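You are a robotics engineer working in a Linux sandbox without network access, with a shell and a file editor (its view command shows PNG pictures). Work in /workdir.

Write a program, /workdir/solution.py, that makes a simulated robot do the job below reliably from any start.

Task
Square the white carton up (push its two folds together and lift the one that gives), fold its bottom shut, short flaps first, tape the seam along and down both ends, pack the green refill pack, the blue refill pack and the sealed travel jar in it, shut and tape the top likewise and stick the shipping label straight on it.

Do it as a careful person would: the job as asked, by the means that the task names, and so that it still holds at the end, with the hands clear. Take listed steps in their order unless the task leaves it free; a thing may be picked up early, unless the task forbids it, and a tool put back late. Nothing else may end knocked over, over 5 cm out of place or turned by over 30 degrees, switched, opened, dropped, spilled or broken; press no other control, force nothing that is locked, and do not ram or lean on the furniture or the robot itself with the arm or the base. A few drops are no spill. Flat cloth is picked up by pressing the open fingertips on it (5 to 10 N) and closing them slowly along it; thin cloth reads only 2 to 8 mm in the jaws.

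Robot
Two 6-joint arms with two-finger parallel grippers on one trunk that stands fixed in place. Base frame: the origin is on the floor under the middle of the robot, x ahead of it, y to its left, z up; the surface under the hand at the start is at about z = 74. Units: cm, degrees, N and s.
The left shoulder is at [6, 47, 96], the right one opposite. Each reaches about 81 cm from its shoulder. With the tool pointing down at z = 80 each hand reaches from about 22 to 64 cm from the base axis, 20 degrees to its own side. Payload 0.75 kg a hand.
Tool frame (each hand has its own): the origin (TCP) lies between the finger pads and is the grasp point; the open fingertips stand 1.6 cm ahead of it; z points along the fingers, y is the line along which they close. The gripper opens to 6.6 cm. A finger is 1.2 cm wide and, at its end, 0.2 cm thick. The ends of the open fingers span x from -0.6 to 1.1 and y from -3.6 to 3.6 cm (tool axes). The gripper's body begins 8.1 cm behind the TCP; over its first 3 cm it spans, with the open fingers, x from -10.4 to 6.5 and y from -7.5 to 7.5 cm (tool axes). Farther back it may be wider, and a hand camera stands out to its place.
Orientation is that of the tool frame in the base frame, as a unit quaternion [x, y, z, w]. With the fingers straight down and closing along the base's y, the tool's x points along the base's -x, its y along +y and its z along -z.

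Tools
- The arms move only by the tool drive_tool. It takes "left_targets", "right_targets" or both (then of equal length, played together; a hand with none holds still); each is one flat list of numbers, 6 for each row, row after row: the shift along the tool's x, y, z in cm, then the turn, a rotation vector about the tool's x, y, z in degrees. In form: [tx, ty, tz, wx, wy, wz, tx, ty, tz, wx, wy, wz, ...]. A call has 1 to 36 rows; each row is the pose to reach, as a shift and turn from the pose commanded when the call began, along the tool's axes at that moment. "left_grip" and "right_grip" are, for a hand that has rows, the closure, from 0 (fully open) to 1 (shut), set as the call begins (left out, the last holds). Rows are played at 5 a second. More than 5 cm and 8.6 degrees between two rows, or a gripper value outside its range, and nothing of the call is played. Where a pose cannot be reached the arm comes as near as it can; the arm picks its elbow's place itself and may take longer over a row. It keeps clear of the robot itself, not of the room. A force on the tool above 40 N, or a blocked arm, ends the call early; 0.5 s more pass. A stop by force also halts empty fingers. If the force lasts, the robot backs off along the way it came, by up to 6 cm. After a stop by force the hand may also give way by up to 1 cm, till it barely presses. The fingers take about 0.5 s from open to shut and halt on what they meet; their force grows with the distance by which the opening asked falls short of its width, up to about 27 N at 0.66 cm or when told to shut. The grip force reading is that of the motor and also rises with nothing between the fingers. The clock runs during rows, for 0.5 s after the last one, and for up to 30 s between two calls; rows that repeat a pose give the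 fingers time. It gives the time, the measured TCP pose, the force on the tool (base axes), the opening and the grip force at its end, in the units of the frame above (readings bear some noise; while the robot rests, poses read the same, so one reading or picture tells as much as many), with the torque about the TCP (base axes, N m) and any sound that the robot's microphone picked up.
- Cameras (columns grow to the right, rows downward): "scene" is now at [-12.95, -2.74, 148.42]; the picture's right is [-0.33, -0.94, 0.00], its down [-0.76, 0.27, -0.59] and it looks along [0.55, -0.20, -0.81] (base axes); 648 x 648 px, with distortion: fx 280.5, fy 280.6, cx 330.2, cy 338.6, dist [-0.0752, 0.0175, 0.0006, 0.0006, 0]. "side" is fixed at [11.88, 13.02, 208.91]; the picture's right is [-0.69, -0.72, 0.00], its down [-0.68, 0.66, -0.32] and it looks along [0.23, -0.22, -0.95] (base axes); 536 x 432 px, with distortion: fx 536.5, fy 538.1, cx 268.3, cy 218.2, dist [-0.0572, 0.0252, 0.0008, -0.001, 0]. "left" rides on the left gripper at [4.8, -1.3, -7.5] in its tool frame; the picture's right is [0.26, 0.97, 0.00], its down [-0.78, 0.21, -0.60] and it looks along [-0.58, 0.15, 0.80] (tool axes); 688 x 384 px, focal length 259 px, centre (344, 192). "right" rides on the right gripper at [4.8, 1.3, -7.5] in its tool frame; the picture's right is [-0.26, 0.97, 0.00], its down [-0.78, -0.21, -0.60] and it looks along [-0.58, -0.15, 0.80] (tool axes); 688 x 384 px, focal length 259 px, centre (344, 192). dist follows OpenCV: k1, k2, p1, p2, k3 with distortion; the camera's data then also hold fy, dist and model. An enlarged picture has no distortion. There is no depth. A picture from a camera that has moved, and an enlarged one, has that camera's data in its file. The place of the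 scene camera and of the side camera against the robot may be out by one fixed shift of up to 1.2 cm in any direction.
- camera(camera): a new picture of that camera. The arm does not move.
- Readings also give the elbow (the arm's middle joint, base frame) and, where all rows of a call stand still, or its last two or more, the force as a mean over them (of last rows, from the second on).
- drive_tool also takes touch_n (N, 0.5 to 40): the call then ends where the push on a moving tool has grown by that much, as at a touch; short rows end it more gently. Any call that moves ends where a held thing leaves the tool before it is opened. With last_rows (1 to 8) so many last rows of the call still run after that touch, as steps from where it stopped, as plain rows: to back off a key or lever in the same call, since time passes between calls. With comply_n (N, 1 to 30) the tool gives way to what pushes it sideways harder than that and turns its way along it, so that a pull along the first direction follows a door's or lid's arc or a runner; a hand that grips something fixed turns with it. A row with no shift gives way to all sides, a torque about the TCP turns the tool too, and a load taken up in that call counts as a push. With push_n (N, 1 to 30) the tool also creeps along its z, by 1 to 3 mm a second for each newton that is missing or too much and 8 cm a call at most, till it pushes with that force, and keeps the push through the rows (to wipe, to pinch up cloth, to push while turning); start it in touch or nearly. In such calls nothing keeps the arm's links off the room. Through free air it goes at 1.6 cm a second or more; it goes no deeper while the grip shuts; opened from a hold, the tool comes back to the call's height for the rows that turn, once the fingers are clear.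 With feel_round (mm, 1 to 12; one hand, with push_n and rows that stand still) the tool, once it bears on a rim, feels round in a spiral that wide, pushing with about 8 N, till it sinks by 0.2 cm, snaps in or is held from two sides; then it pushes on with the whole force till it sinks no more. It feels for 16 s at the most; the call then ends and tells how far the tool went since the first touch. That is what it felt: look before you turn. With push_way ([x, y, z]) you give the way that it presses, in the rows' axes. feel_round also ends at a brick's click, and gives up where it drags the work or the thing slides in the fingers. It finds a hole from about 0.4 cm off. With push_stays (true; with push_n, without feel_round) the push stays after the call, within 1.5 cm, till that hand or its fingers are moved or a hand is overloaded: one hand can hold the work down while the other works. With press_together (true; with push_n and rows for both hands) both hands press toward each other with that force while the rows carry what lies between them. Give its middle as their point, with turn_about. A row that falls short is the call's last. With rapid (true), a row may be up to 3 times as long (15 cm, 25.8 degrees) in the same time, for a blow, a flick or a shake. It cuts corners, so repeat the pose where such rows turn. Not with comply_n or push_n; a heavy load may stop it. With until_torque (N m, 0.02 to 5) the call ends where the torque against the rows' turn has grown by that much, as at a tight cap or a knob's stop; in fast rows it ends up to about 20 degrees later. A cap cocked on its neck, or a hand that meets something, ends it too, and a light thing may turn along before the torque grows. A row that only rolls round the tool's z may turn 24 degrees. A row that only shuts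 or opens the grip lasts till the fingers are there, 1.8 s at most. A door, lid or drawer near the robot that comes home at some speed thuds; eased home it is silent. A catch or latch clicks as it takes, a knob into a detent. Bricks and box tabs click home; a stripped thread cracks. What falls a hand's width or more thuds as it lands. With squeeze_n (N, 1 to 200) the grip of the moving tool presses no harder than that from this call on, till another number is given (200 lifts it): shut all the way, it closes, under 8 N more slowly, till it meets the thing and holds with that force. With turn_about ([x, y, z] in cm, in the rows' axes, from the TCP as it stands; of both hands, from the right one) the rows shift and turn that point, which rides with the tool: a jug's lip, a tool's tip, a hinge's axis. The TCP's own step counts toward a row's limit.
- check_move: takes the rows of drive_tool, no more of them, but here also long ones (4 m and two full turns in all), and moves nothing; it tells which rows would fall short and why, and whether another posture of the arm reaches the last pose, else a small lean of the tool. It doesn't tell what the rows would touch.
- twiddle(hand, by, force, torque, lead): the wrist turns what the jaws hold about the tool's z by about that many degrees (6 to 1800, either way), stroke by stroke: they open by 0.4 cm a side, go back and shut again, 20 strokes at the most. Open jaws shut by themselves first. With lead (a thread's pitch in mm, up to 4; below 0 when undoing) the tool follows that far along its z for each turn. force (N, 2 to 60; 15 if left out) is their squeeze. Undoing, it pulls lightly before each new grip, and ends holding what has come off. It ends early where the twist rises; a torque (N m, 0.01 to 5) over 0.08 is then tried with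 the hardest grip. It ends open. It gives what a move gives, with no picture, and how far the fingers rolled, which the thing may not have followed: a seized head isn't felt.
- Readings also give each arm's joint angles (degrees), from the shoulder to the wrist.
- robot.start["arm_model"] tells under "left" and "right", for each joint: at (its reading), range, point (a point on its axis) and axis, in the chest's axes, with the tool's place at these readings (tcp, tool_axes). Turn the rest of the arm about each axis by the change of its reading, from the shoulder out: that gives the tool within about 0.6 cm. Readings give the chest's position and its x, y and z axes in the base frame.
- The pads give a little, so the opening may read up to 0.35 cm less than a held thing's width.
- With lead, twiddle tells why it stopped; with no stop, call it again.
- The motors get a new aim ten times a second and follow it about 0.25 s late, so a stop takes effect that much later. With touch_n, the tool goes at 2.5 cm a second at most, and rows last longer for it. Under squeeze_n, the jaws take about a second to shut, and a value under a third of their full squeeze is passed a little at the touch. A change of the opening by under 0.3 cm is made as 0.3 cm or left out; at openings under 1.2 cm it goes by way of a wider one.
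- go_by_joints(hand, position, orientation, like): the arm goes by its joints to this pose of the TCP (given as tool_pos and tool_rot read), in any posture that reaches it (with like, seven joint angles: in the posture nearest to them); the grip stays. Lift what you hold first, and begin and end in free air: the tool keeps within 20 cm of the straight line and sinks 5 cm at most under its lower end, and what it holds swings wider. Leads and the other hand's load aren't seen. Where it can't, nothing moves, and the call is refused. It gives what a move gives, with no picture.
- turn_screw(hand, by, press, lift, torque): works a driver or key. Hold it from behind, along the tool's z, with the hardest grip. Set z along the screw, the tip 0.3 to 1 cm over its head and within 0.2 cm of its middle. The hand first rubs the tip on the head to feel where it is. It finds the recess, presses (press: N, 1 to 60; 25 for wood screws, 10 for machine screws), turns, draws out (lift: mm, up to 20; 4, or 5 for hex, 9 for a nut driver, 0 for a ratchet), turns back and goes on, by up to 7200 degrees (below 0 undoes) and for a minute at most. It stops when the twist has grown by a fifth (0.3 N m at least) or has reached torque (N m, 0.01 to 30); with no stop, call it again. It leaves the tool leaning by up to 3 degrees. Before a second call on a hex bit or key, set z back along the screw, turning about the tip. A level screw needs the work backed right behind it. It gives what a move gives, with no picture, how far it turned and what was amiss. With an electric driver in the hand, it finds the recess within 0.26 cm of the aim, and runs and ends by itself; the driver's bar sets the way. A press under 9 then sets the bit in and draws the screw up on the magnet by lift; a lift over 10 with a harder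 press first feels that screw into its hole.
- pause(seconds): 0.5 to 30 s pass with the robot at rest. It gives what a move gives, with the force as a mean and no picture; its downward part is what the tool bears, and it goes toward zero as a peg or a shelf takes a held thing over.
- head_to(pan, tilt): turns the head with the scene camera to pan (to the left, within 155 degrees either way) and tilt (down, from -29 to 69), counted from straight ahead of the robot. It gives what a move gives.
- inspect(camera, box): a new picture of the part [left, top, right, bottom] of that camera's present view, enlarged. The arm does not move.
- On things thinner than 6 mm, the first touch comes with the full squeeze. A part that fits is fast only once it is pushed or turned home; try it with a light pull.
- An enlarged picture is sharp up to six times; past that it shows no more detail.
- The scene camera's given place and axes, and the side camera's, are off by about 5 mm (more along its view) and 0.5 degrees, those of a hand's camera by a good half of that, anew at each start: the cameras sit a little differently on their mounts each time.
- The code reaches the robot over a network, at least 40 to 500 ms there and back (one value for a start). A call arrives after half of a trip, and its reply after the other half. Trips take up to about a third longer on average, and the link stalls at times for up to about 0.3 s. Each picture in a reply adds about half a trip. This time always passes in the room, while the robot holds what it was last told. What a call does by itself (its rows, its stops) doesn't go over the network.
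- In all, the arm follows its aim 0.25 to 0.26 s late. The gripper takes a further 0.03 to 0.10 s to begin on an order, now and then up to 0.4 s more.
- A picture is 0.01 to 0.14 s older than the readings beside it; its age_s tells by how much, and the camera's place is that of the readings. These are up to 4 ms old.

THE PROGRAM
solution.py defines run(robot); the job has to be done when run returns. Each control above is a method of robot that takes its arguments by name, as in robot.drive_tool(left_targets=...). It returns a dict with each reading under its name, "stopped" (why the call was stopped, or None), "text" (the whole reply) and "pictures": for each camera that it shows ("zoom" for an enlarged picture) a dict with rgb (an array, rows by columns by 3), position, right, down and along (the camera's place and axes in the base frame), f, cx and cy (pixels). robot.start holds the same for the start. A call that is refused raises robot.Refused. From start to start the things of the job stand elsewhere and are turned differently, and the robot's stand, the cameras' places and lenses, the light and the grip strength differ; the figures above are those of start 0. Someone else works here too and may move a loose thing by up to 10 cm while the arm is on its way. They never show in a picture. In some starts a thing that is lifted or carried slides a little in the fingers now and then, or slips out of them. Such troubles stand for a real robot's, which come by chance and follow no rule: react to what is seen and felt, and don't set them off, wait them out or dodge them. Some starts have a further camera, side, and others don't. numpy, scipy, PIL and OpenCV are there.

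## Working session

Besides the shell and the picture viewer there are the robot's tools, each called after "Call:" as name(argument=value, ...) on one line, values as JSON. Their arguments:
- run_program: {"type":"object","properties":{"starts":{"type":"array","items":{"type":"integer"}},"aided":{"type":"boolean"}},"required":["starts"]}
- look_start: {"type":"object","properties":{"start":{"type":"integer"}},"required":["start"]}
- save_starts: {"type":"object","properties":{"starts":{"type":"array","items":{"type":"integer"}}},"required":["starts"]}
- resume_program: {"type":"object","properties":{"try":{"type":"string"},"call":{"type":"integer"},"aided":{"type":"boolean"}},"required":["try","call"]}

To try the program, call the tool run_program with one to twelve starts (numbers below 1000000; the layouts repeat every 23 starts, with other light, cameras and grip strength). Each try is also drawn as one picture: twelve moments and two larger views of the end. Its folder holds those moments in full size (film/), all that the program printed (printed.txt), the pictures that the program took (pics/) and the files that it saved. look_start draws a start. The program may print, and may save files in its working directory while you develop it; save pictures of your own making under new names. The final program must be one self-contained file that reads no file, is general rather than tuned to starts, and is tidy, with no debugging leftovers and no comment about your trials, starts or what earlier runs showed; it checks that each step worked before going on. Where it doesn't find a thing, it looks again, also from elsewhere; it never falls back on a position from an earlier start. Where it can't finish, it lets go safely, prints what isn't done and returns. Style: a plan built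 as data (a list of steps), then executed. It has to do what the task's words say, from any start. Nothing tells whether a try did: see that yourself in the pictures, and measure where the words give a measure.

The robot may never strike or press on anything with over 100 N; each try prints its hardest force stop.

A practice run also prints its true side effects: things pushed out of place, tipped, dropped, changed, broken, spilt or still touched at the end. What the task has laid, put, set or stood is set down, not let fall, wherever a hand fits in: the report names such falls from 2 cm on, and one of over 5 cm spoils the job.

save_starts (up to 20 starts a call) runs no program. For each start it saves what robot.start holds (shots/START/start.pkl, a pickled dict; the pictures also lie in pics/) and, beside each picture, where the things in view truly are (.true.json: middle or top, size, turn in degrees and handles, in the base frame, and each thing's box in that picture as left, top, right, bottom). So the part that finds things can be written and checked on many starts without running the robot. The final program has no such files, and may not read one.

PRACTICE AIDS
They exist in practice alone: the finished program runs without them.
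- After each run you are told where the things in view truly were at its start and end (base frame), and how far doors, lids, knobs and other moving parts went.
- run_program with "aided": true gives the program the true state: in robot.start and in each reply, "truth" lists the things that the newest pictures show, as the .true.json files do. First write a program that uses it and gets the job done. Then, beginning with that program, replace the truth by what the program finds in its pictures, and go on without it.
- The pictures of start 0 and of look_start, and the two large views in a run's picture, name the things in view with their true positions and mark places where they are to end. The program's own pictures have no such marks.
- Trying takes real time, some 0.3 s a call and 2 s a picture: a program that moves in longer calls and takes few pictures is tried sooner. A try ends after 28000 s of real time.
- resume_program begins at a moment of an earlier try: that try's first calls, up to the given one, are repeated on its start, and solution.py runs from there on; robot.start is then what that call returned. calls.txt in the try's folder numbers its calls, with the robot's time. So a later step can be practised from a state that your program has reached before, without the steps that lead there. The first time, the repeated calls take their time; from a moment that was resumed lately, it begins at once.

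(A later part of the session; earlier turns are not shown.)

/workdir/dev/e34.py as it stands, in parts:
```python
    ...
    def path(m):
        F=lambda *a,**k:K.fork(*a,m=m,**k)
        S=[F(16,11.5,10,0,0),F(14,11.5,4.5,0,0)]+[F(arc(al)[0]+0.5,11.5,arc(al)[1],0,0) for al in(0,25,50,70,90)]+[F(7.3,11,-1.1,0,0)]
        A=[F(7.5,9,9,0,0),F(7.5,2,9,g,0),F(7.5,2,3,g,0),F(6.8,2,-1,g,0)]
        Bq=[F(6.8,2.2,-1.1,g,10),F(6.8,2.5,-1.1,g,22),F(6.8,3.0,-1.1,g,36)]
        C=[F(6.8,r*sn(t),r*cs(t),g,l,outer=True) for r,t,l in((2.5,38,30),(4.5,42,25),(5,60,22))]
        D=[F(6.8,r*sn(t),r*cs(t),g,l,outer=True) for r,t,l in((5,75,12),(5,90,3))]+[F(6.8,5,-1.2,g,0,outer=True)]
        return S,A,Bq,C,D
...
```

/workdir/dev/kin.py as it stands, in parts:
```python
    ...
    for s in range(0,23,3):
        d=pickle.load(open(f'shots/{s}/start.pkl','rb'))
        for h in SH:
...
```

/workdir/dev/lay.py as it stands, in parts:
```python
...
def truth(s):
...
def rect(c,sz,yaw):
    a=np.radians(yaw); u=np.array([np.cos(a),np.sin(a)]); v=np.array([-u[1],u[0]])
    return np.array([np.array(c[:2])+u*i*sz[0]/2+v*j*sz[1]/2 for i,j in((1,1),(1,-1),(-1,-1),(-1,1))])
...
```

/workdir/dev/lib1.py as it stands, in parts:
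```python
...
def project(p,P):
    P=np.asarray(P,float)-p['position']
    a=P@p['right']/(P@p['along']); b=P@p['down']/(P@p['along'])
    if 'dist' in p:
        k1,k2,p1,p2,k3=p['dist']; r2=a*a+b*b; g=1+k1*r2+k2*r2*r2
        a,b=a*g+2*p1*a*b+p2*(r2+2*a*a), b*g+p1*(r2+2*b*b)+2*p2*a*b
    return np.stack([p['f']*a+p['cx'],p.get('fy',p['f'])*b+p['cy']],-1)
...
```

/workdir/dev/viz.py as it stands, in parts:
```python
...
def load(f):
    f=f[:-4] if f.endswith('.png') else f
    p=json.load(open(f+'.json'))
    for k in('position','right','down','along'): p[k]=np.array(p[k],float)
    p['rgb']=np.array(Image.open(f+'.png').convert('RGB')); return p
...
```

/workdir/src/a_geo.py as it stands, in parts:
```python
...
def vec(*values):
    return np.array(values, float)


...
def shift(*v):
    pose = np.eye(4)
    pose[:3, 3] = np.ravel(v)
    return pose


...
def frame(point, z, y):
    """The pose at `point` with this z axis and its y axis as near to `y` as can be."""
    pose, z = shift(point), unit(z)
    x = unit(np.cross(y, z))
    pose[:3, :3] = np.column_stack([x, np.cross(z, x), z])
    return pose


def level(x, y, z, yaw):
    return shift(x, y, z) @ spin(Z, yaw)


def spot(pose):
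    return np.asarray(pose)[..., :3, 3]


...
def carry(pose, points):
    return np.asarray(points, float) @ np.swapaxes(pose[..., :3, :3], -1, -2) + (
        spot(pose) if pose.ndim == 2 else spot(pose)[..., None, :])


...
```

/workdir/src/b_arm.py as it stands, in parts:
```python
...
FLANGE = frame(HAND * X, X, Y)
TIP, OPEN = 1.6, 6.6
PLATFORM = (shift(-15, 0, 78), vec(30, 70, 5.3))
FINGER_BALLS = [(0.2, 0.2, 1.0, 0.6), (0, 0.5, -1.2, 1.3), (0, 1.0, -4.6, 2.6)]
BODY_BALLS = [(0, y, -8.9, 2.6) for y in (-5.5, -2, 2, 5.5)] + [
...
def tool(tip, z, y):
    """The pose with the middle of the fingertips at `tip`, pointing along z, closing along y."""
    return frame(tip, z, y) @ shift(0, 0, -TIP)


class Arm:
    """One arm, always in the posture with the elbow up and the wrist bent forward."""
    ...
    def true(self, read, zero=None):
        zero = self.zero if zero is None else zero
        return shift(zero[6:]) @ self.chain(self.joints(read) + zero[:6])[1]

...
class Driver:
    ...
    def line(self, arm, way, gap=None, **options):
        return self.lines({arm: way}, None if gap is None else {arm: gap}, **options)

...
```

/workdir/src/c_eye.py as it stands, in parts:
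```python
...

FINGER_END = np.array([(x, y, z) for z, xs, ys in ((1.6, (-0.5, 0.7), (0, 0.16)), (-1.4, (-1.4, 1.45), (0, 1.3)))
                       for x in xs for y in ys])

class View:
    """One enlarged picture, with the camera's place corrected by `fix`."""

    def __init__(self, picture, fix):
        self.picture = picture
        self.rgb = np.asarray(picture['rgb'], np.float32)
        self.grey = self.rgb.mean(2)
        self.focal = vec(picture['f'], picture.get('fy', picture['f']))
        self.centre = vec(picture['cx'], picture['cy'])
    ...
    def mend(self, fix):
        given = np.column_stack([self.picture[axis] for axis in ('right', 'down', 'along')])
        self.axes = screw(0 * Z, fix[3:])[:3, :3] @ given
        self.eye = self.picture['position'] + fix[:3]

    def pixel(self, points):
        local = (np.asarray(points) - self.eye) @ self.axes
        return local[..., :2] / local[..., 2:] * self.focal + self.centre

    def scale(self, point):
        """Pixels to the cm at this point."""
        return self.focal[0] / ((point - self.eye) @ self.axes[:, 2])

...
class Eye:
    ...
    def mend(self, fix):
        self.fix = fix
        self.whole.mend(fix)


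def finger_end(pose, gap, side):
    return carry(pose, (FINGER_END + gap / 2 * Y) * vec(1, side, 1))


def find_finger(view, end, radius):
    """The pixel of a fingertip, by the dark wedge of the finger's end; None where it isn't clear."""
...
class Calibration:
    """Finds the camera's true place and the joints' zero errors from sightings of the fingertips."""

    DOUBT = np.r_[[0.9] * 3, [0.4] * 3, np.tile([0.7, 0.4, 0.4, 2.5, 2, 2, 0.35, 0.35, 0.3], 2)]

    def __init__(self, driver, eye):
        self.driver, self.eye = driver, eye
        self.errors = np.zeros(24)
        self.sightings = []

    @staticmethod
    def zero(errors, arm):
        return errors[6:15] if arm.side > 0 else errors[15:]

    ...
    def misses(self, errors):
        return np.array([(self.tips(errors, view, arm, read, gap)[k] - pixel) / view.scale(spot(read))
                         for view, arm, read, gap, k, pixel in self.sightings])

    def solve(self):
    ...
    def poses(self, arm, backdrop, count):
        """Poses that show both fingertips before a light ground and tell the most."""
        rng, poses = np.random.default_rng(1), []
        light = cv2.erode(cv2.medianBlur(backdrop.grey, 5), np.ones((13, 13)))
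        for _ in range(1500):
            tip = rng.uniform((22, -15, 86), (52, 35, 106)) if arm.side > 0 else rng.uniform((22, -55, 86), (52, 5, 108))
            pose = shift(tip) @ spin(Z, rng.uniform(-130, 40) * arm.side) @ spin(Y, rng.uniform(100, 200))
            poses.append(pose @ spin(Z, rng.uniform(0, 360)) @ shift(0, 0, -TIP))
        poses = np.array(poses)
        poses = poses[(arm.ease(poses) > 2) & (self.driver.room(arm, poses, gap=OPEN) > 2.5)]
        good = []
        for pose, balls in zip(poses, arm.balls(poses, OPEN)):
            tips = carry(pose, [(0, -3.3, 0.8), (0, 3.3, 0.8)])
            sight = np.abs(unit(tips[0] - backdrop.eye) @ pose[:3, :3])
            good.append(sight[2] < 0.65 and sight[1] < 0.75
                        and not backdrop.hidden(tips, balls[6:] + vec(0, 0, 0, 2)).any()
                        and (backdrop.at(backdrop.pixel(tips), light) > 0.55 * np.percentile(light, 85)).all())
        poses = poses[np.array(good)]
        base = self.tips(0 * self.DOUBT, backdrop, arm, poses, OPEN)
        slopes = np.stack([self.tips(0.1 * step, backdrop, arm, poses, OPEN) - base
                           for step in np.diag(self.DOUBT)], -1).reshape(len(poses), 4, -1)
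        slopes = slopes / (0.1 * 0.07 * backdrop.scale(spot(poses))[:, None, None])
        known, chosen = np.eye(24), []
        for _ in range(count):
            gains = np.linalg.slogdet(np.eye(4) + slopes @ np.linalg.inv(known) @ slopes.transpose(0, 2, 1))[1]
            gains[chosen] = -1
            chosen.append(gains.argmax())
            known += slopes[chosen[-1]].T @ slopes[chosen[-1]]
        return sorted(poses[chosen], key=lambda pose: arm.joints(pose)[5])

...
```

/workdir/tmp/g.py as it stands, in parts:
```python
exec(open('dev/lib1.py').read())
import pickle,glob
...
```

```bash
cd /workdir; cat src/a_geo.py src/b_arm.py src/c_eye.py > tmp/core.py; cat > tmp/a.py <<'P'
exec(open('tmp/core.py').read())
import pickle
from scipy.spatial import ConvexHull
np.set_printoptions(precision=3,suppress=True,linewidth=170)
A={n:Arm(n) for n in('left','right')}; S=[]; ims=[]
for si,s in enumerate((4,12,20)):
    D=pickle.load(open(f'runs/077_start{s}/cal.pkl','rb')); e=D['errors']
    for pic,n,read,g in D['raw']:
        v=View(pic,e[:6]); a=A[n]; T=a.true(read,Calibration.zero(e,a))
        for side in(-1,1):
            end=finger_end(T,g,side); px=find_finger(v,end,1.0); w=v.pixel(end); tip=w[:4].mean(0); c=tip if px is None else px
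            if si==2:
                big=cv2.resize(cv2.getRectSubPix(np.array(pic['rgb']),(100,100),tuple(c)),None,fx=1.4,fy=1.4,interpolation=cv2.INTER_CUBIC)
                cv2.polylines(big,[cv2.convexHull(np.int32(((w-tip)*1.4+69.5)*16))],True,(255,0,0) if px is None else (0,255,0),1,shift=4); ims.append(big)
            if px is None: continue
            U=4; crop=cv2.resize(cv2.getRectSubPix(v.grey,(101,101),tuple(px)),None,fx=U,fy=U,interpolation=cv2.INTER_CUBIC)
            m=(crop<0.5*np.percentile(crop,80)+0.5*np.percentile(crop,3)).astype(np.uint8)
            C=np.concatenate(cv2.findContours(m,cv2.RETR_LIST,cv2.CHAIN_APPROX_NONE)[0])[:,0]; C=(C+.5)/U-.5-50+px
            H=ConvexHull(w-tip+px).equations; d=(C@H[:,:2].T+H[:,2]).max(1); r=w[4:].mean(0)-tip
            C=C[(np.abs(d)<0.3*v.scale(end[0]))&((C-px)@r<0.7*r@r)][::4]
            S.append((si,v,a,read,g,side,C,e))
ims+=[ims[0]*0]*(-len(ims)%8); cv2.imwrite('/workdir/tmp/m.png',np.vstack([np.hstack(ims[i:i+8]) for i in range(0,len(ims),8)])[...,::-1])
E0=np.array([[k[-1] for k in S if k[0]==i][0] for i in range(3)])
def res(x):
    out=[]; m=x[:11]
    for si,v,a,read,g,side,C,_ in S:
        e=x[11+24*si:35+24*si]; v.mend(e[:6]); T=a.true(read,Calibration.zero(e,a))
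        M=np.array([(xx+m[9]*side,side*(yy+g/2),z) for z,xs,ys in((m[8],m[0:2],m[2:4]),(-1.4,m[4:6],m[6:8])) for xx in xs for yy in ys])
        H=ConvexHull(v.pixel(carry(T,M))).equations; d=(C@H[:,:2].T+H[:,2]).max(1)/v.scale(spot(T)); out.append(d/np.sqrt(1+(d/.08)**2)**.5/.03/np.sqrt(len(C)/4))
    return np.r_[np.concatenate(out),x[11:]/np.tile(Calibration.DOUBT,3),x[10]]
x0=np.r_[-.5,.7,0,.16,-1.4,1.45,0,1.3,1.6,0,0,E0.ravel()]
r=least_squares(res,x0,diff_step=None,max_nfev=12); print(r.x[:11],(res(x0)**2).sum(),2*r.cost,len(S))
for i in range(3): e=r.x[11+24*i:35+24*i]; print(e[:6],e[6:15],e[15:])
P
time python3 tmp/a.py
```

```text
[-0.156  0.837  0.006  0.14  -1.237  1.385  0.289  1.482  1.601 -0.019  0.   ] 2728.5028741293 372.19936080723073 72
[ 0.044  0.003 -0.592 -0.562  0.026  0.126] [ 0.858 -0.271  0.442 -3.461 -0.813  0.69   0.08   0.198  0.089] [-0.699 -0.177 -0.169  1.411  0.022  2.506 -0.086 -0.199 -0.023]
[-0.837 -0.097 -0.178  0.58   0.647  0.193] [ 0.405  0.2    0.323 -0.885  1.622  3.228  0.342 -0.016  0.088] [ 0.831  0.229  0.29  -2.024 -0.915 -0.138 -0.216  0.031 -0.069]
[ 0.607  0.467  0.735 -0.234 -0.062  0.12 ] [ 0.045 -0.33   0.174  0.376  0.004  4.347  0.004 -0.046 -0.098] [-0.001 -0.075 -0.343  0.427 -0.637  4.684 -0.096 -0.025  0.016]
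real	0m32.568s
user	0m33.555s
sys	0m1.483s
```

View /workdir/tmp/m.png

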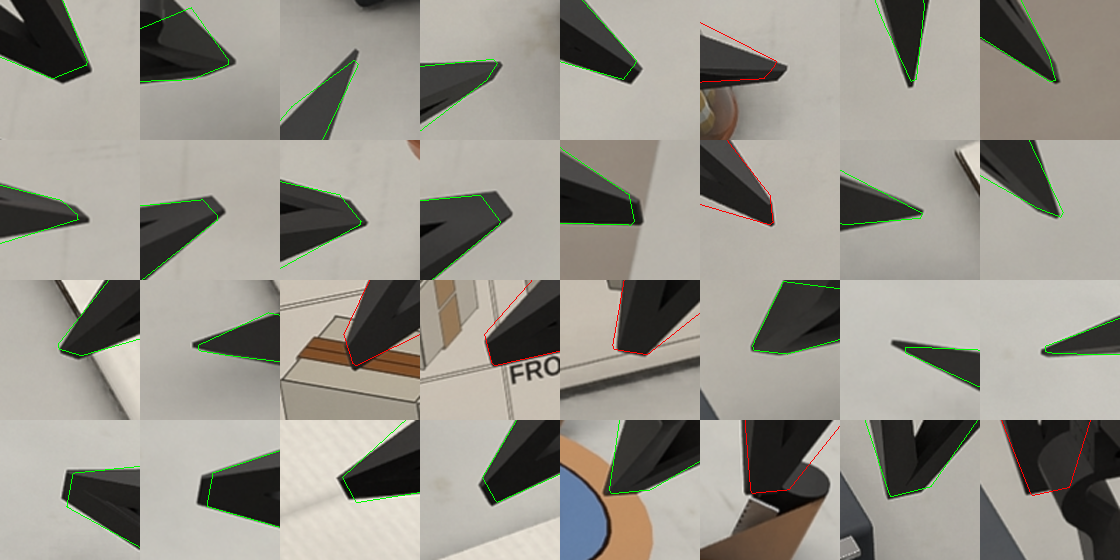

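```bash
cd /workdir; python3 - <<'P'
s=open('src/c_eye.py').read()
a=s.index('FINGER_END ='); b=s.index('class View')
s=s[:a]+'''FINGER_END = np.array([*product((-0.17, 0.85), (0, 0.15), [1.6]), *product((-1.25, 1.4), (0.28, 1.5), [-1.4])])


'''+s[b:]
s=s.replace('[0.7, 0.4, 0.4, 2.5, 2, 2, 0.35, 0.35, 0.3]','[0.7, 0.35, 0.35, 2.5, 2, 3.5, 0.25, 0.25, 0.2]')
open('src/c_eye.py','w').write(s)
s=open('src/b_arm.py').read()
s=s.replace("return frame(tip, z, y) @ shift(0, 0, -TIP)","return frame(tip, z, y) @ shift(-TIP)").replace("TIP, OPEN = 1.6, 6.6","TIP, OPEN = vec(0.35, 0, 1.6), 6.6").replace("(0.2, 0.2, 1.0, 0.6)","(0.3, 0.2, 1.0, 0.6)")
open('src/b_arm.py','w').write(s)
P
sed -i 's|@ shift(0, 0, -TIP))|@ shift(-TIP))|' src/c_eye.py
cat src/a_geo.py src/b_arm.py src/c_eye.py > tmp/core.py; cat > tmp/a.py <<'P'
exec(open('tmp/core.py').read())
import pickle,sys; sys.path.insert(0,'dev'); from lay import truth,rect
np.set_printoptions(precision=2,suppress=True,linewidth=170)
class Dm: left,right=arms=Arm('left'),Arm('right')
class Ey:
    def mend(s,f): pass
ims=[]
for s in(4,12,20):
    D=pickle.load(open(f'runs/077_start{s}/cal.pkl','rb')); c=Calibration(Dm,Ey()); e=D['errors']
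    for pic,n,read,g in D['raw']:
        v=View(pic,e[:6]); a=getattr(Dm,n); T=a.true(read,c.zero(e,a))
        for k,side in enumerate((-1,1)):
            px=find_finger(v,finger_end(T,g,side),2.5)
            if px is not None: c.sightings.append((v,a,read,g,k,px))
    c.solve(); m=c.misses(c.errors); e=c.errors; print(len(m),m.std(),np.abs(m).max(),e[:6],e[6:15],e[15:])
    T=truth(s); row=[]
    def crop(v,P):
        p=v.pixel(P); big=cv2.resize(cv2.getRectSubPix(np.array(v.picture['rgb']),(51,51),tuple(p)),None,fx=3,fy=3,interpolation=cv2.INTER_CUBIC); cv2.drawMarker(big,(76,76),(255,0,0),0,12); cv2.line(big,(5,148),(5+int(3*v.scale(P)),148),(0,255,0),2); row.append(big)
    t=T['shipping label']
    for p in rect(t['centre'],t['size'],t['yaw']): crop(View(D['V'][0],e[:6]),vec(*p,81.5))
    t=T['white carton']; F=level(*t['centre'],t['yaw'])
    for p in[(-11.35,13.65,.7),(-11.35,-13.65,.7),(26.35,13.65,1.1),(26.35,-13.65,1.1)]: crop(View(D['V'][1],e[:6]),carry(F,p))
    ims.append(np.hstack(row))
cv2.imwrite('tmp/m.png',np.vstack(ims)[...,::-1])
P
python3 tmp/a.py
```

```text
30 0.05252974080961377 0.11906591428893457 [ 0.01  0.08 -0.69 -0.65 -0.09  0.13] [ 0.89 -0.3   0.29 -3.49 -0.98  1.33  0.06  0.27  0.05] [-0.65 -0.27 -0.18  1.48 -0.07  2.31 -0.04 -0.27 -0.03]
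32 0.031777715084310834 0.08981497786799722 [-0.89 -0.11 -0.18  0.55  0.63  0.3 ] [ 0.46  0.15  0.27 -0.82  1.46  3.35  0.22  0.05  0.06] [ 0.98  0.14  0.34 -2.   -0.99  0.07 -0.14 -0.04 -0.06]
29 0.04808916190152633 0.23437031198856614 [ 0.66  0.37  0.74 -0.2  -0.07  0.19] [ 0.01 -0.35  0.12  0.37 -0.15  4.65  0.02  0.05 -0.07] [-0.04 -0.06 -0.38  0.43 -0.74  4.91 -0.06 -0.08  0.02]
```

View /workdir/tmp/m.png

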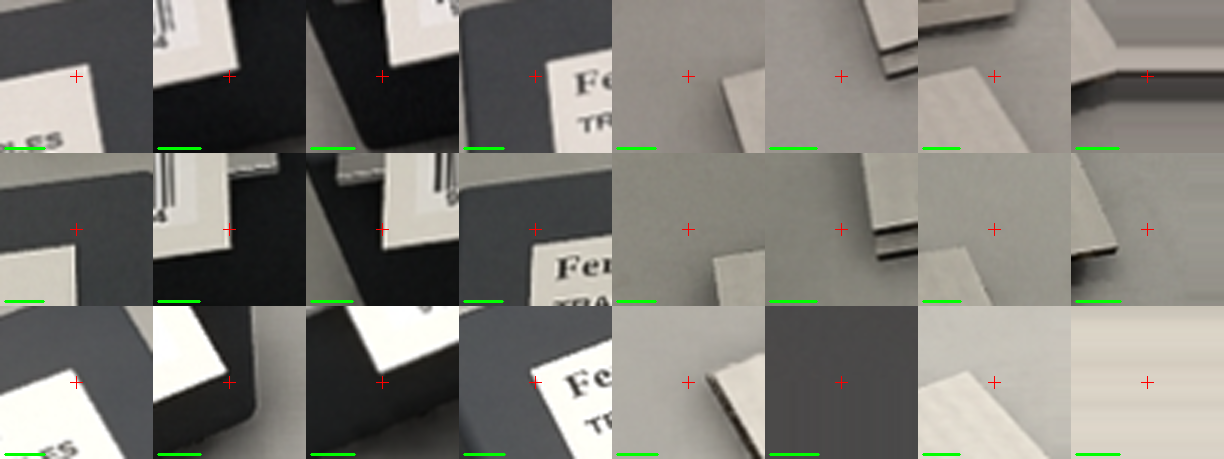

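```bash
cd /workdir; for d in $(grep -l "VARS=\[('E'" runs/*/solution.py | xargs -n1 dirname); do echo $d; cut -c1-200 $d/printed.txt | tail -14; done; d=$(grep -l "zr=1.37" runs/*/solution.py | tail -1 | xargs dirname); echo $d; cut -c1-220 $d/printed.txt | head -16; for n in 45 47; do echo "### $n"; cat dev/e$n.py; done; cut -c1-200 runs/069*/printed.txt runs/070*/printed.txt | head -40
```

```text
runs/026_start16
F 0.3843288910096305 0.7893567291376087
touch 2.0 [35.6, -2.7, 74.2] -84.0 0 Fr [1.7, -2.2, -4.8] err [-0.85 -0.41 -0.34]
F 24.0 0.0 2.0 [35.8, -2.6, 74.2] -84.0 0 Fr [-1.0, -7.5, -2.7] err [-0.56 -1.23 -0.38]
F 23.0 0.0 2.0 [36.2, -2.2, 74.2] -85.0 0 Fr [-0.3, -10.8, -1.3] err [-0.24 -1.9  -0.38]
F 22.0 0.0 2.0 [36.6, -1.9, 74.2] -85.0 0 Fr [-3.9, -15.0, 0.1] err [ 0.14 -2.61 -0.39]
F 22.0 3.0 2.0 [36.7, -1.9, 75.0] -85.0 4 Fr [2.5, -11.0, -7.0] err [ 0.24 -2.39 -0.69]
F 21.0 5.0 2.0 [36.8, -1.7, 75.5] -84.0 7 Fr [0.7, -15.6, -6.3] err [ 0.5  -3.02 -0.84]
G 0.3843288910096305 1.3693567291376212
touch 2.0 [36.8, -1.5, 74.2] -86.0 0 Fr [-5.2, -5.0, 3.8] err [-0.48 -0.67  0.35]
G 24.0 0.0 2.0 [37.0, -1.3, 74.2] -86.0 0 Fr [-6.8, -8.7, 5.8] err [-0.11 -1.42  0.38]
G 23.0 0.0 2.0 [37.1, -1.2, 74.2] -86.0 0 Fr [-6.5, -14.1, 7.1] err [ 0.42 -2.3   0.32]
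G 22.0 0.0 2.0 [37.2, -1.0, 74.2] -87.0 0 Fr [-6.0, -18.3, 8.0] err [ 0.72 -3.08  0.28]
G 22.0 3.0 2.0 [37.3, -0.9, 74.8] -87.0 3 Fr [1.3, -12.8, -6.7] err [ 0.57 -2.81 -0.71]
G 21.0 5.0 17.0 [37.4, -0.9, 74.2] -86.0 0 Fr [-0.4, -15.2, -5.2] err [ 0.74 -3.19 -0.7 ]
runs/028_start16
off 0.3715450333640463 0.022417512614069365 0.6079867789391784
arc t=137.4 r [ 39.42 -25.07  85.32] err [ 0.44 -2.1  -0.46] [-1.4  1.3 -3.6] F [0.0, -10.4, -3.5] T [-0.09, -0.14, -0.15] w 0.0 q [  18   17  117   47   48 -108]
     babf=0 batf=0 baw=143 frbf=0 lebf=0 letf=0 lew=36 ribf=0 ritf=0 riw=36 [([37.4, -0.9, 74.2], -86.0, 0)]
arc t=141.2 r [ 39.4  -18.01  90.8 ] err [ 0.86 -1.3   0.62] [-0.4  0.2 -3. ] F [-6.5, -9.2, 6.0] T [-0.01, -0.06, -0.11] w 0.0 q [ 27  14 109  43  50 -92]
     babf=0 batf=0 baw=108 frbf=0 lebf=0 letf=0 lew=71 ribf=0 ritf=0 riw=71 [([37.6, -1.0, 74.2], -85.0, 0)]
arc t=143.9 r [ 39.24 -13.74  91.72] err [ 1.02 -1.56  0.66] [-0.6  0.1 -2.5] F [-11.5, -16.4, 9.2] T [0.04, -0.12, -0.07] w 0.0 q [ 33  17 103  40  50 -84]
     babf=0 batf=0 baw=91 frbf=0 lebf=0 letf=0 lew=88 ribf=0 ritf=0 riw=88 [([37.8, -1.0, 74.3], -85.0, 1)]
MARK a88 12
     babf=0 batf=0 baw=89 frbf=0 lebf=0 letf=0 lew=90 ribf=0 ritf=0 riw=90 [([38.1, -1.2, 74.3], -84.0, 1)]
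     babf=0 batf=0 baw=86 frbf=0 lebf=0 letf=0 lew=93 ribf=0 ritf=0 riw=93 [([38.1, -1.2, 74.2], -84.0, 0)]
arc t=150.9 r [38.46 -8.7  90.82] err [ 0.49 -0.16  1.03] [ 0.4 -0.  -1.8] F [-3.7, -4.2, 8.4] T [0.08, 0.11, 0.01] w 0.0 q [ 39  21  98  41  47 -80]
     babf=0 batf=0 baw=69 frbf=0 lebf=0 letf=0 lew=110 ribf=0 ritf=0 riw=110 [([37.6, -1.5, 74.2], -86.0, 0)]
arc t=153.7 r [37.63 -4.62 87.65] err [-0.03 -0.47 -0.09] [-1.1  1.  -1. ] F [-8.4, -7.8, 0.8] T [0.02, 0.25, 0.09] w 0.0 q [ 44  29  92  40  45 -76]
     babf=0 batf=0 baw=102 frbf=0 lebf=0 letf=0 lew=78 ribf=0 ritf=0 riw=78 [([37.0, 10.7, 74.2], -88.0, 0)]
arc t=155.8 r [37.7  -2.96 86.13] err [ 0.17 -0.68 -0.04] [-1.2  0.9 -1.3] F [-7.7, -9.7, 2.1] T [-0.02, 0.22, 0.15] w 0.0 q [ 45  32  89  40  43 -75]
     babf=0 batf=0 baw=101 frbf=0 lebf=0 letf=0 lew=78 ribf=0 ritf=0 riw=78 [([36.9, 12.1, 74.2], -88.0, 0)]
### 45
def run(robot):
    b=bot(robot); b.cam('scene')
    K=Box(b); P=V(36,-48,108)
    b.go(right=[(P,rot(Y,-52)@DOWN)],turn=3,hold=4); b.go(right=(P,rot(Y,-30)@DOWN),turn=3,hold=2)
    T=gunstate(b,K)
    g=lambda a,c,h,l:GP(K,a,c,h,l,T)
    for w in[(4,0,4,35),(4,0,-1,35),(10,0,-1,35),(10,0,-1,25),(13,0,4,25)]: print(w,'%.0f'%feasible(b,'right',[g(*w)]),end=' ')
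    b.go(right=[g(14,9,4,30),g(7,9,4,35),g(5,0,4,35)],step=2,turn=4); T=gunstate(b,K,'over'); b.mark('over',T=T); K.look('over')
    for h in(1.5,0,-1.5): b.go(right=g(5+(1.5-h)*0.7,0,h,35),step=0.5); gunstate(b,K,'down')
    K.look('down')
    for a in(10,13): b.go(right=g(a,0,-1.5,30),step=0.5); gunstate(b,K,'pull')
    K.look('pulled')
    b.go(right=g(13,0,5,25),step=0.5); gunstate(b,K,'up'); K.look('up')
### 47
def run(robot):
    b=bot(robot); b.cam('scene')
    K=Box(b); T=b.v['T']; c=b.v['c']
    g=lambda a,c,h,l:GP(K,a,c,h,l,T)
    b.go(right=g(12.5,c,-1.2,35),step=0.5); gunstate(b,K,'harder'); K.look('a')
    for a in(10.5,8.5,7): b.go(right=g(a,c,-1.2,35),step=0.5); gunstate(b,K,'back')
    K.look('b')
    b.go(right=g(8,c,-2.4,35),step=0.5); gunstate(b,K,'harder')
    for a in(10,12,14): b.go(right=g(a,c,-2.4,35),step=0.5); gunstate(b,K,'fwd')
    K.look('c')
    b.go(right=g(13,c,5,30),step=0.5); gunstate(b,K,'up'); K.look('d')
    box [ 31.65 -14.95  87.6 ] u [-0.43 -0.9   0.  ] yaw -116 v [-0. -0. -1.] {'bbf': 90, 'btf': -2, 'bw': 88, 'fbf': 87, 'ftf': 0, 'lbf': 90, 'lw': 92, 'rbf': 90, 'rw': 92}
 roller u 34.0 w 20.4 h -10.9 lean -6 side -0 F [-6.1, 2.5, -11.0] err [-0.43  0.   -0.81] 
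(4, 0, 4, 35) 47 (4, 0, -1, 35) 54 (10, 0, -1, 35) 44 (10, 0, -1, 25) 42 (13, 0, 4, 25) 32 over roller u 3.4 w 2.1 h 5.9 lean 39 side 4 F [-0.5, -3.5, -12.0] err [-0.33  0.   -0.82] 
MARK over 353
    box [ 31.65 -14.95  87.6 ] u [-0.43 -0.9   0.  ] yaw -116 v [-0. -0. -1.] {'bbf': 90, 'btf': -2, 'bw': 88, 'fbf': 87, 'ftf': 0, 'lbf': 90, 'lw': 92, 'rbf': 90, 'rw': 92}
down roller u 4.6 w 0.2 h 1.9 lean 36 side 0 F [0.0, 6.3, 4.2] err [-0.19  0.14 -0.42] 
TEXT ['heard: rip']
down roller u 4.8 w 0.2 h 1.4 lean 38 side -0 F [0.7, 2.9, 6.9] err [-0.11 -0.03  0.1 ] 
down roller u 4.7 w 0.3 h 1.3 lean 42 side -0 F [0.2, 1.1, 10.1] err [ 0.03 -0.2   0.61] 
    box [ 31.65 -14.95  87.6 ] u [-0.43 -0.9   0.  ] yaw -116 v [-0. -0. -1.] {'bbf': 90, 'btf': -2, 'bw': 88, 'fbf': 90, 'ftf': 0, 'lbf': 90, 'lw': 92, 'rbf': 90, 'rw': 92}
pull roller u 6.3 w 0.7 h 1.3 lean 40 side 1 F [-1.6, -3.2, -4.6] err [-0.08 -0.08  0.15] 
pull roller u 9.3 w 1.4 h 1.4 lean 40 side 2 F [2.7, 3.0, 5.0] err [0.01 0.09 0.26] 
    box [ 31.65 -14.95  87.6 ] u [-0.43 -0.9   0.  ] yaw -116 v [-0. -0. -1.] {'bbf': 90, 'btf': -2, 'bw': 88, 'fbf': 87, 'ftf': 0, 'lbf': 90, 'lw': 92, 'rbf': 90, 'rw': 92}
up roller u 12.8 w 1.6 h 5.2 lean 26 side 3 F [-0.7, -3.0, -12.4] err [-0.32  0.01 -0.68] 
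    box [ 31.65 -14.95  87.6 ] u [-0.43 -0.9   0.  ] yaw -116 v [-0. -0. -1.] {'bbf': 90, 'btf': -2, 'bw': 88, 'fbf': 87, 'ftf': 0, 'lbf': 90, 'lw': 92, 'rbf': 90, 'rw': 92}
    box [ 31.65 -14.95  87.6 ] u [-0.43 -0.9   0.  ] yaw -116 v [-0. -0. -1.] {'bbf': 90, 'btf': -2, 'bw': 88, 'fbf': 87, 'ftf': 0, 'lbf': 90, 'lw': 92, 'rbf': 90, 'rw': 92}
 roller u 3.3 w 2.6 h 6.0 lean 39 tilt -5.8 yaw 0.4 (ph -3.2 e 0.1) F [1.3, -4.8, -11.7] err [-0.33 -0.01 -0.79]
 roller u 3.8 w 0.4 h 2.8 lean 35 tilt -0.1 yaw -0.9 (ph -3.0 e 0.1) F [-1.7, -4.9, -12.0] err [-0.23 -0.16 -0.77]
 roller u 3.2 w 0.5 h 2.7 lean 35 tilt -1.1 yaw 0.4 (ph -4.2 e 0.1) F [0.9, 5.2, 3.1] err [-0.   -0.   -0.43]
down roller u 3.6 w 0.1 h 1.9 lean 35 tilt 0.1 yaw -0.7 (ph -3.2 e 0.0) F [2.4, 5.4, 3.5] err [-0.03  0.01 -0.37]
down roller u 3.5 w 0.1 h 1.8 lean 36 tilt 0.0 yaw -0.3 (ph -4.0 e 0.1) F [1.6, 5.0, 5.4] err [ 0.01 -0.03 -0.18]
down roller u 3.7 w 0.2 h 1.6 lean 36 tilt -0.1 yaw -0.9 (ph -4.0 e 0.1) F [1.9, 4.2, 6.1] err [-0.04 -0.01 -0.09]
TEXT ['heard: rip']
down roller u 3.6 w 0.1 h 1.4 lean 37 tilt -0.2 yaw -0.5 (ph -4.5 e 0.3) F [2.3, 4.0, 6.1] err [-0.03 -0.01 -0.  ]
down roller u 3.7 w 0.0 h 1.3 lean 37 tilt 0.1 yaw -0.7 (ph -4.2 e 0.1) F [1.5, 3.1, 7.1] err [-0.08 -0.04  0.21]
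    box [ 31.65 -14.95  87.6 ] u [-0.43 -0.9   0.  ] yaw -116 v [-0. -0. -1.] {'bbf': 90, 'btf': -2, 'bw': 88, 'fbf': 90, 'ftf': 0, 'lbf': 90, 'lw': 92, 'rbf': 90, 'rw': 92}
pull roller u 4.3 w -0.0 h 1.4 lean 38 tilt -0.1 yaw -0.3 (ph -4.8 e 0.1) F [3.2, 5.1, 3.9] err [0.02 0.18 0.13]
pull roller u 5.2 w 0.0 h 1.4 lean 38 tilt -0.1 yaw -0.2 (ph -4.8 e 0.1) F [1.8, 4.4, 3.9] err [-0.07  0.15  0.09]
pull roller u 6.2 w -0.1 h 1.4 lean 38 tilt 1.1 yaw -2.0 (ph -2.5 e 0.0) F [2.9, 3.3, 4.6] err [-0.09  0.14  0.1 ]
pull roller u 7.1 w 0.0 h 1.4 lean 38 tilt 1.1 yaw -2.0 (ph -2.8 e 0.0) F [2.6, 4.7, 4.9] err [-0.09  0.15  0.04]
pull roller u 8.2 w 0.1 h 1.4 lean 38 tilt 1.0 yaw -1.9 (ph -2.8 e 0.0) F [3.0, 4.1, 3.4] err [-0.1   0.12  0.02]
pull roller u 9.2 w -0.0 h 1.4 lean 38 tilt 1.0 yaw -1.9 (ph -2.5 e 0.0) F [3.0, 3.5, 4.6] err [-0.11  0.17  0.02]
pull roller u 10.0 w 0.0 h 1.4 lean 39 tilt 1.1 yaw -2.0 (ph -2.5 e 0.0) F [2.2, 1.7, 4.2] err [-0.12  0.12 -0.04]
    box [ 31.65 -14.95  87.6 ] u [-0.43 -0.9   0.  ] yaw -116 v [-0. -0. -1.] {'bbf': 90, 'btf': -2, 'bw': 88, 'fbf': 90, 'ftf': 0, 'lbf': 90, 'lw': 92, 'rbf': 90, 'rw': 92}
MARK pulled 394
(13, np.float64(-0.01573746931282423), -1, 40) 28 (12, np.float64(-0.01573746931282423), -3, 45) -3 (12, np.float64(-0.01573746931282423), -5, 50) -31 (12, np.float64(-0.01573746931282423), -5, 40) 38
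```

```bash
cd /workdir; cat > tmp/a.py <<'P'
exec(open('dev/lib1.py').read())
import pickle
ims=[]
for s in range(23):
    p=pickle.load(open(f'shots/{s}/start.pkl','rb'))['pictures']['scene']; p={k:(np.array(v) if isinstance(v,list) else v) for k,v in p.items()}
    S=1.7; xs=np.arange(85,5,-1/S); ys=np.arange(60,-90,-1/S); P=np.dstack([*np.meshgrid(xs,ys,indexing='ij'),np.full((len(xs),len(ys)),74.)])
    im=cv2.remap(p['rgb'],project(p,P).astype(np.float32),None,cv2.INTER_LINEAR)
    for x in(20,30): im[int((85-x)*S),::6]=(255,0,0)
    for y in(30,0): im[::6,int((60-y)*S)]=(255,0,0)
    cv2.putText(im,str(s),(3,14),0,0.5,(255,255,0),2); ims.append(im)
ims.append(ims[0]*0); cv2.imwrite('tmp/m.png',np.vstack([np.hstack(ims[i:i+6]) for i in range(0,24,6)])[...,::-1])
P
python3 tmp/a.py
```

```text
(no output)
```

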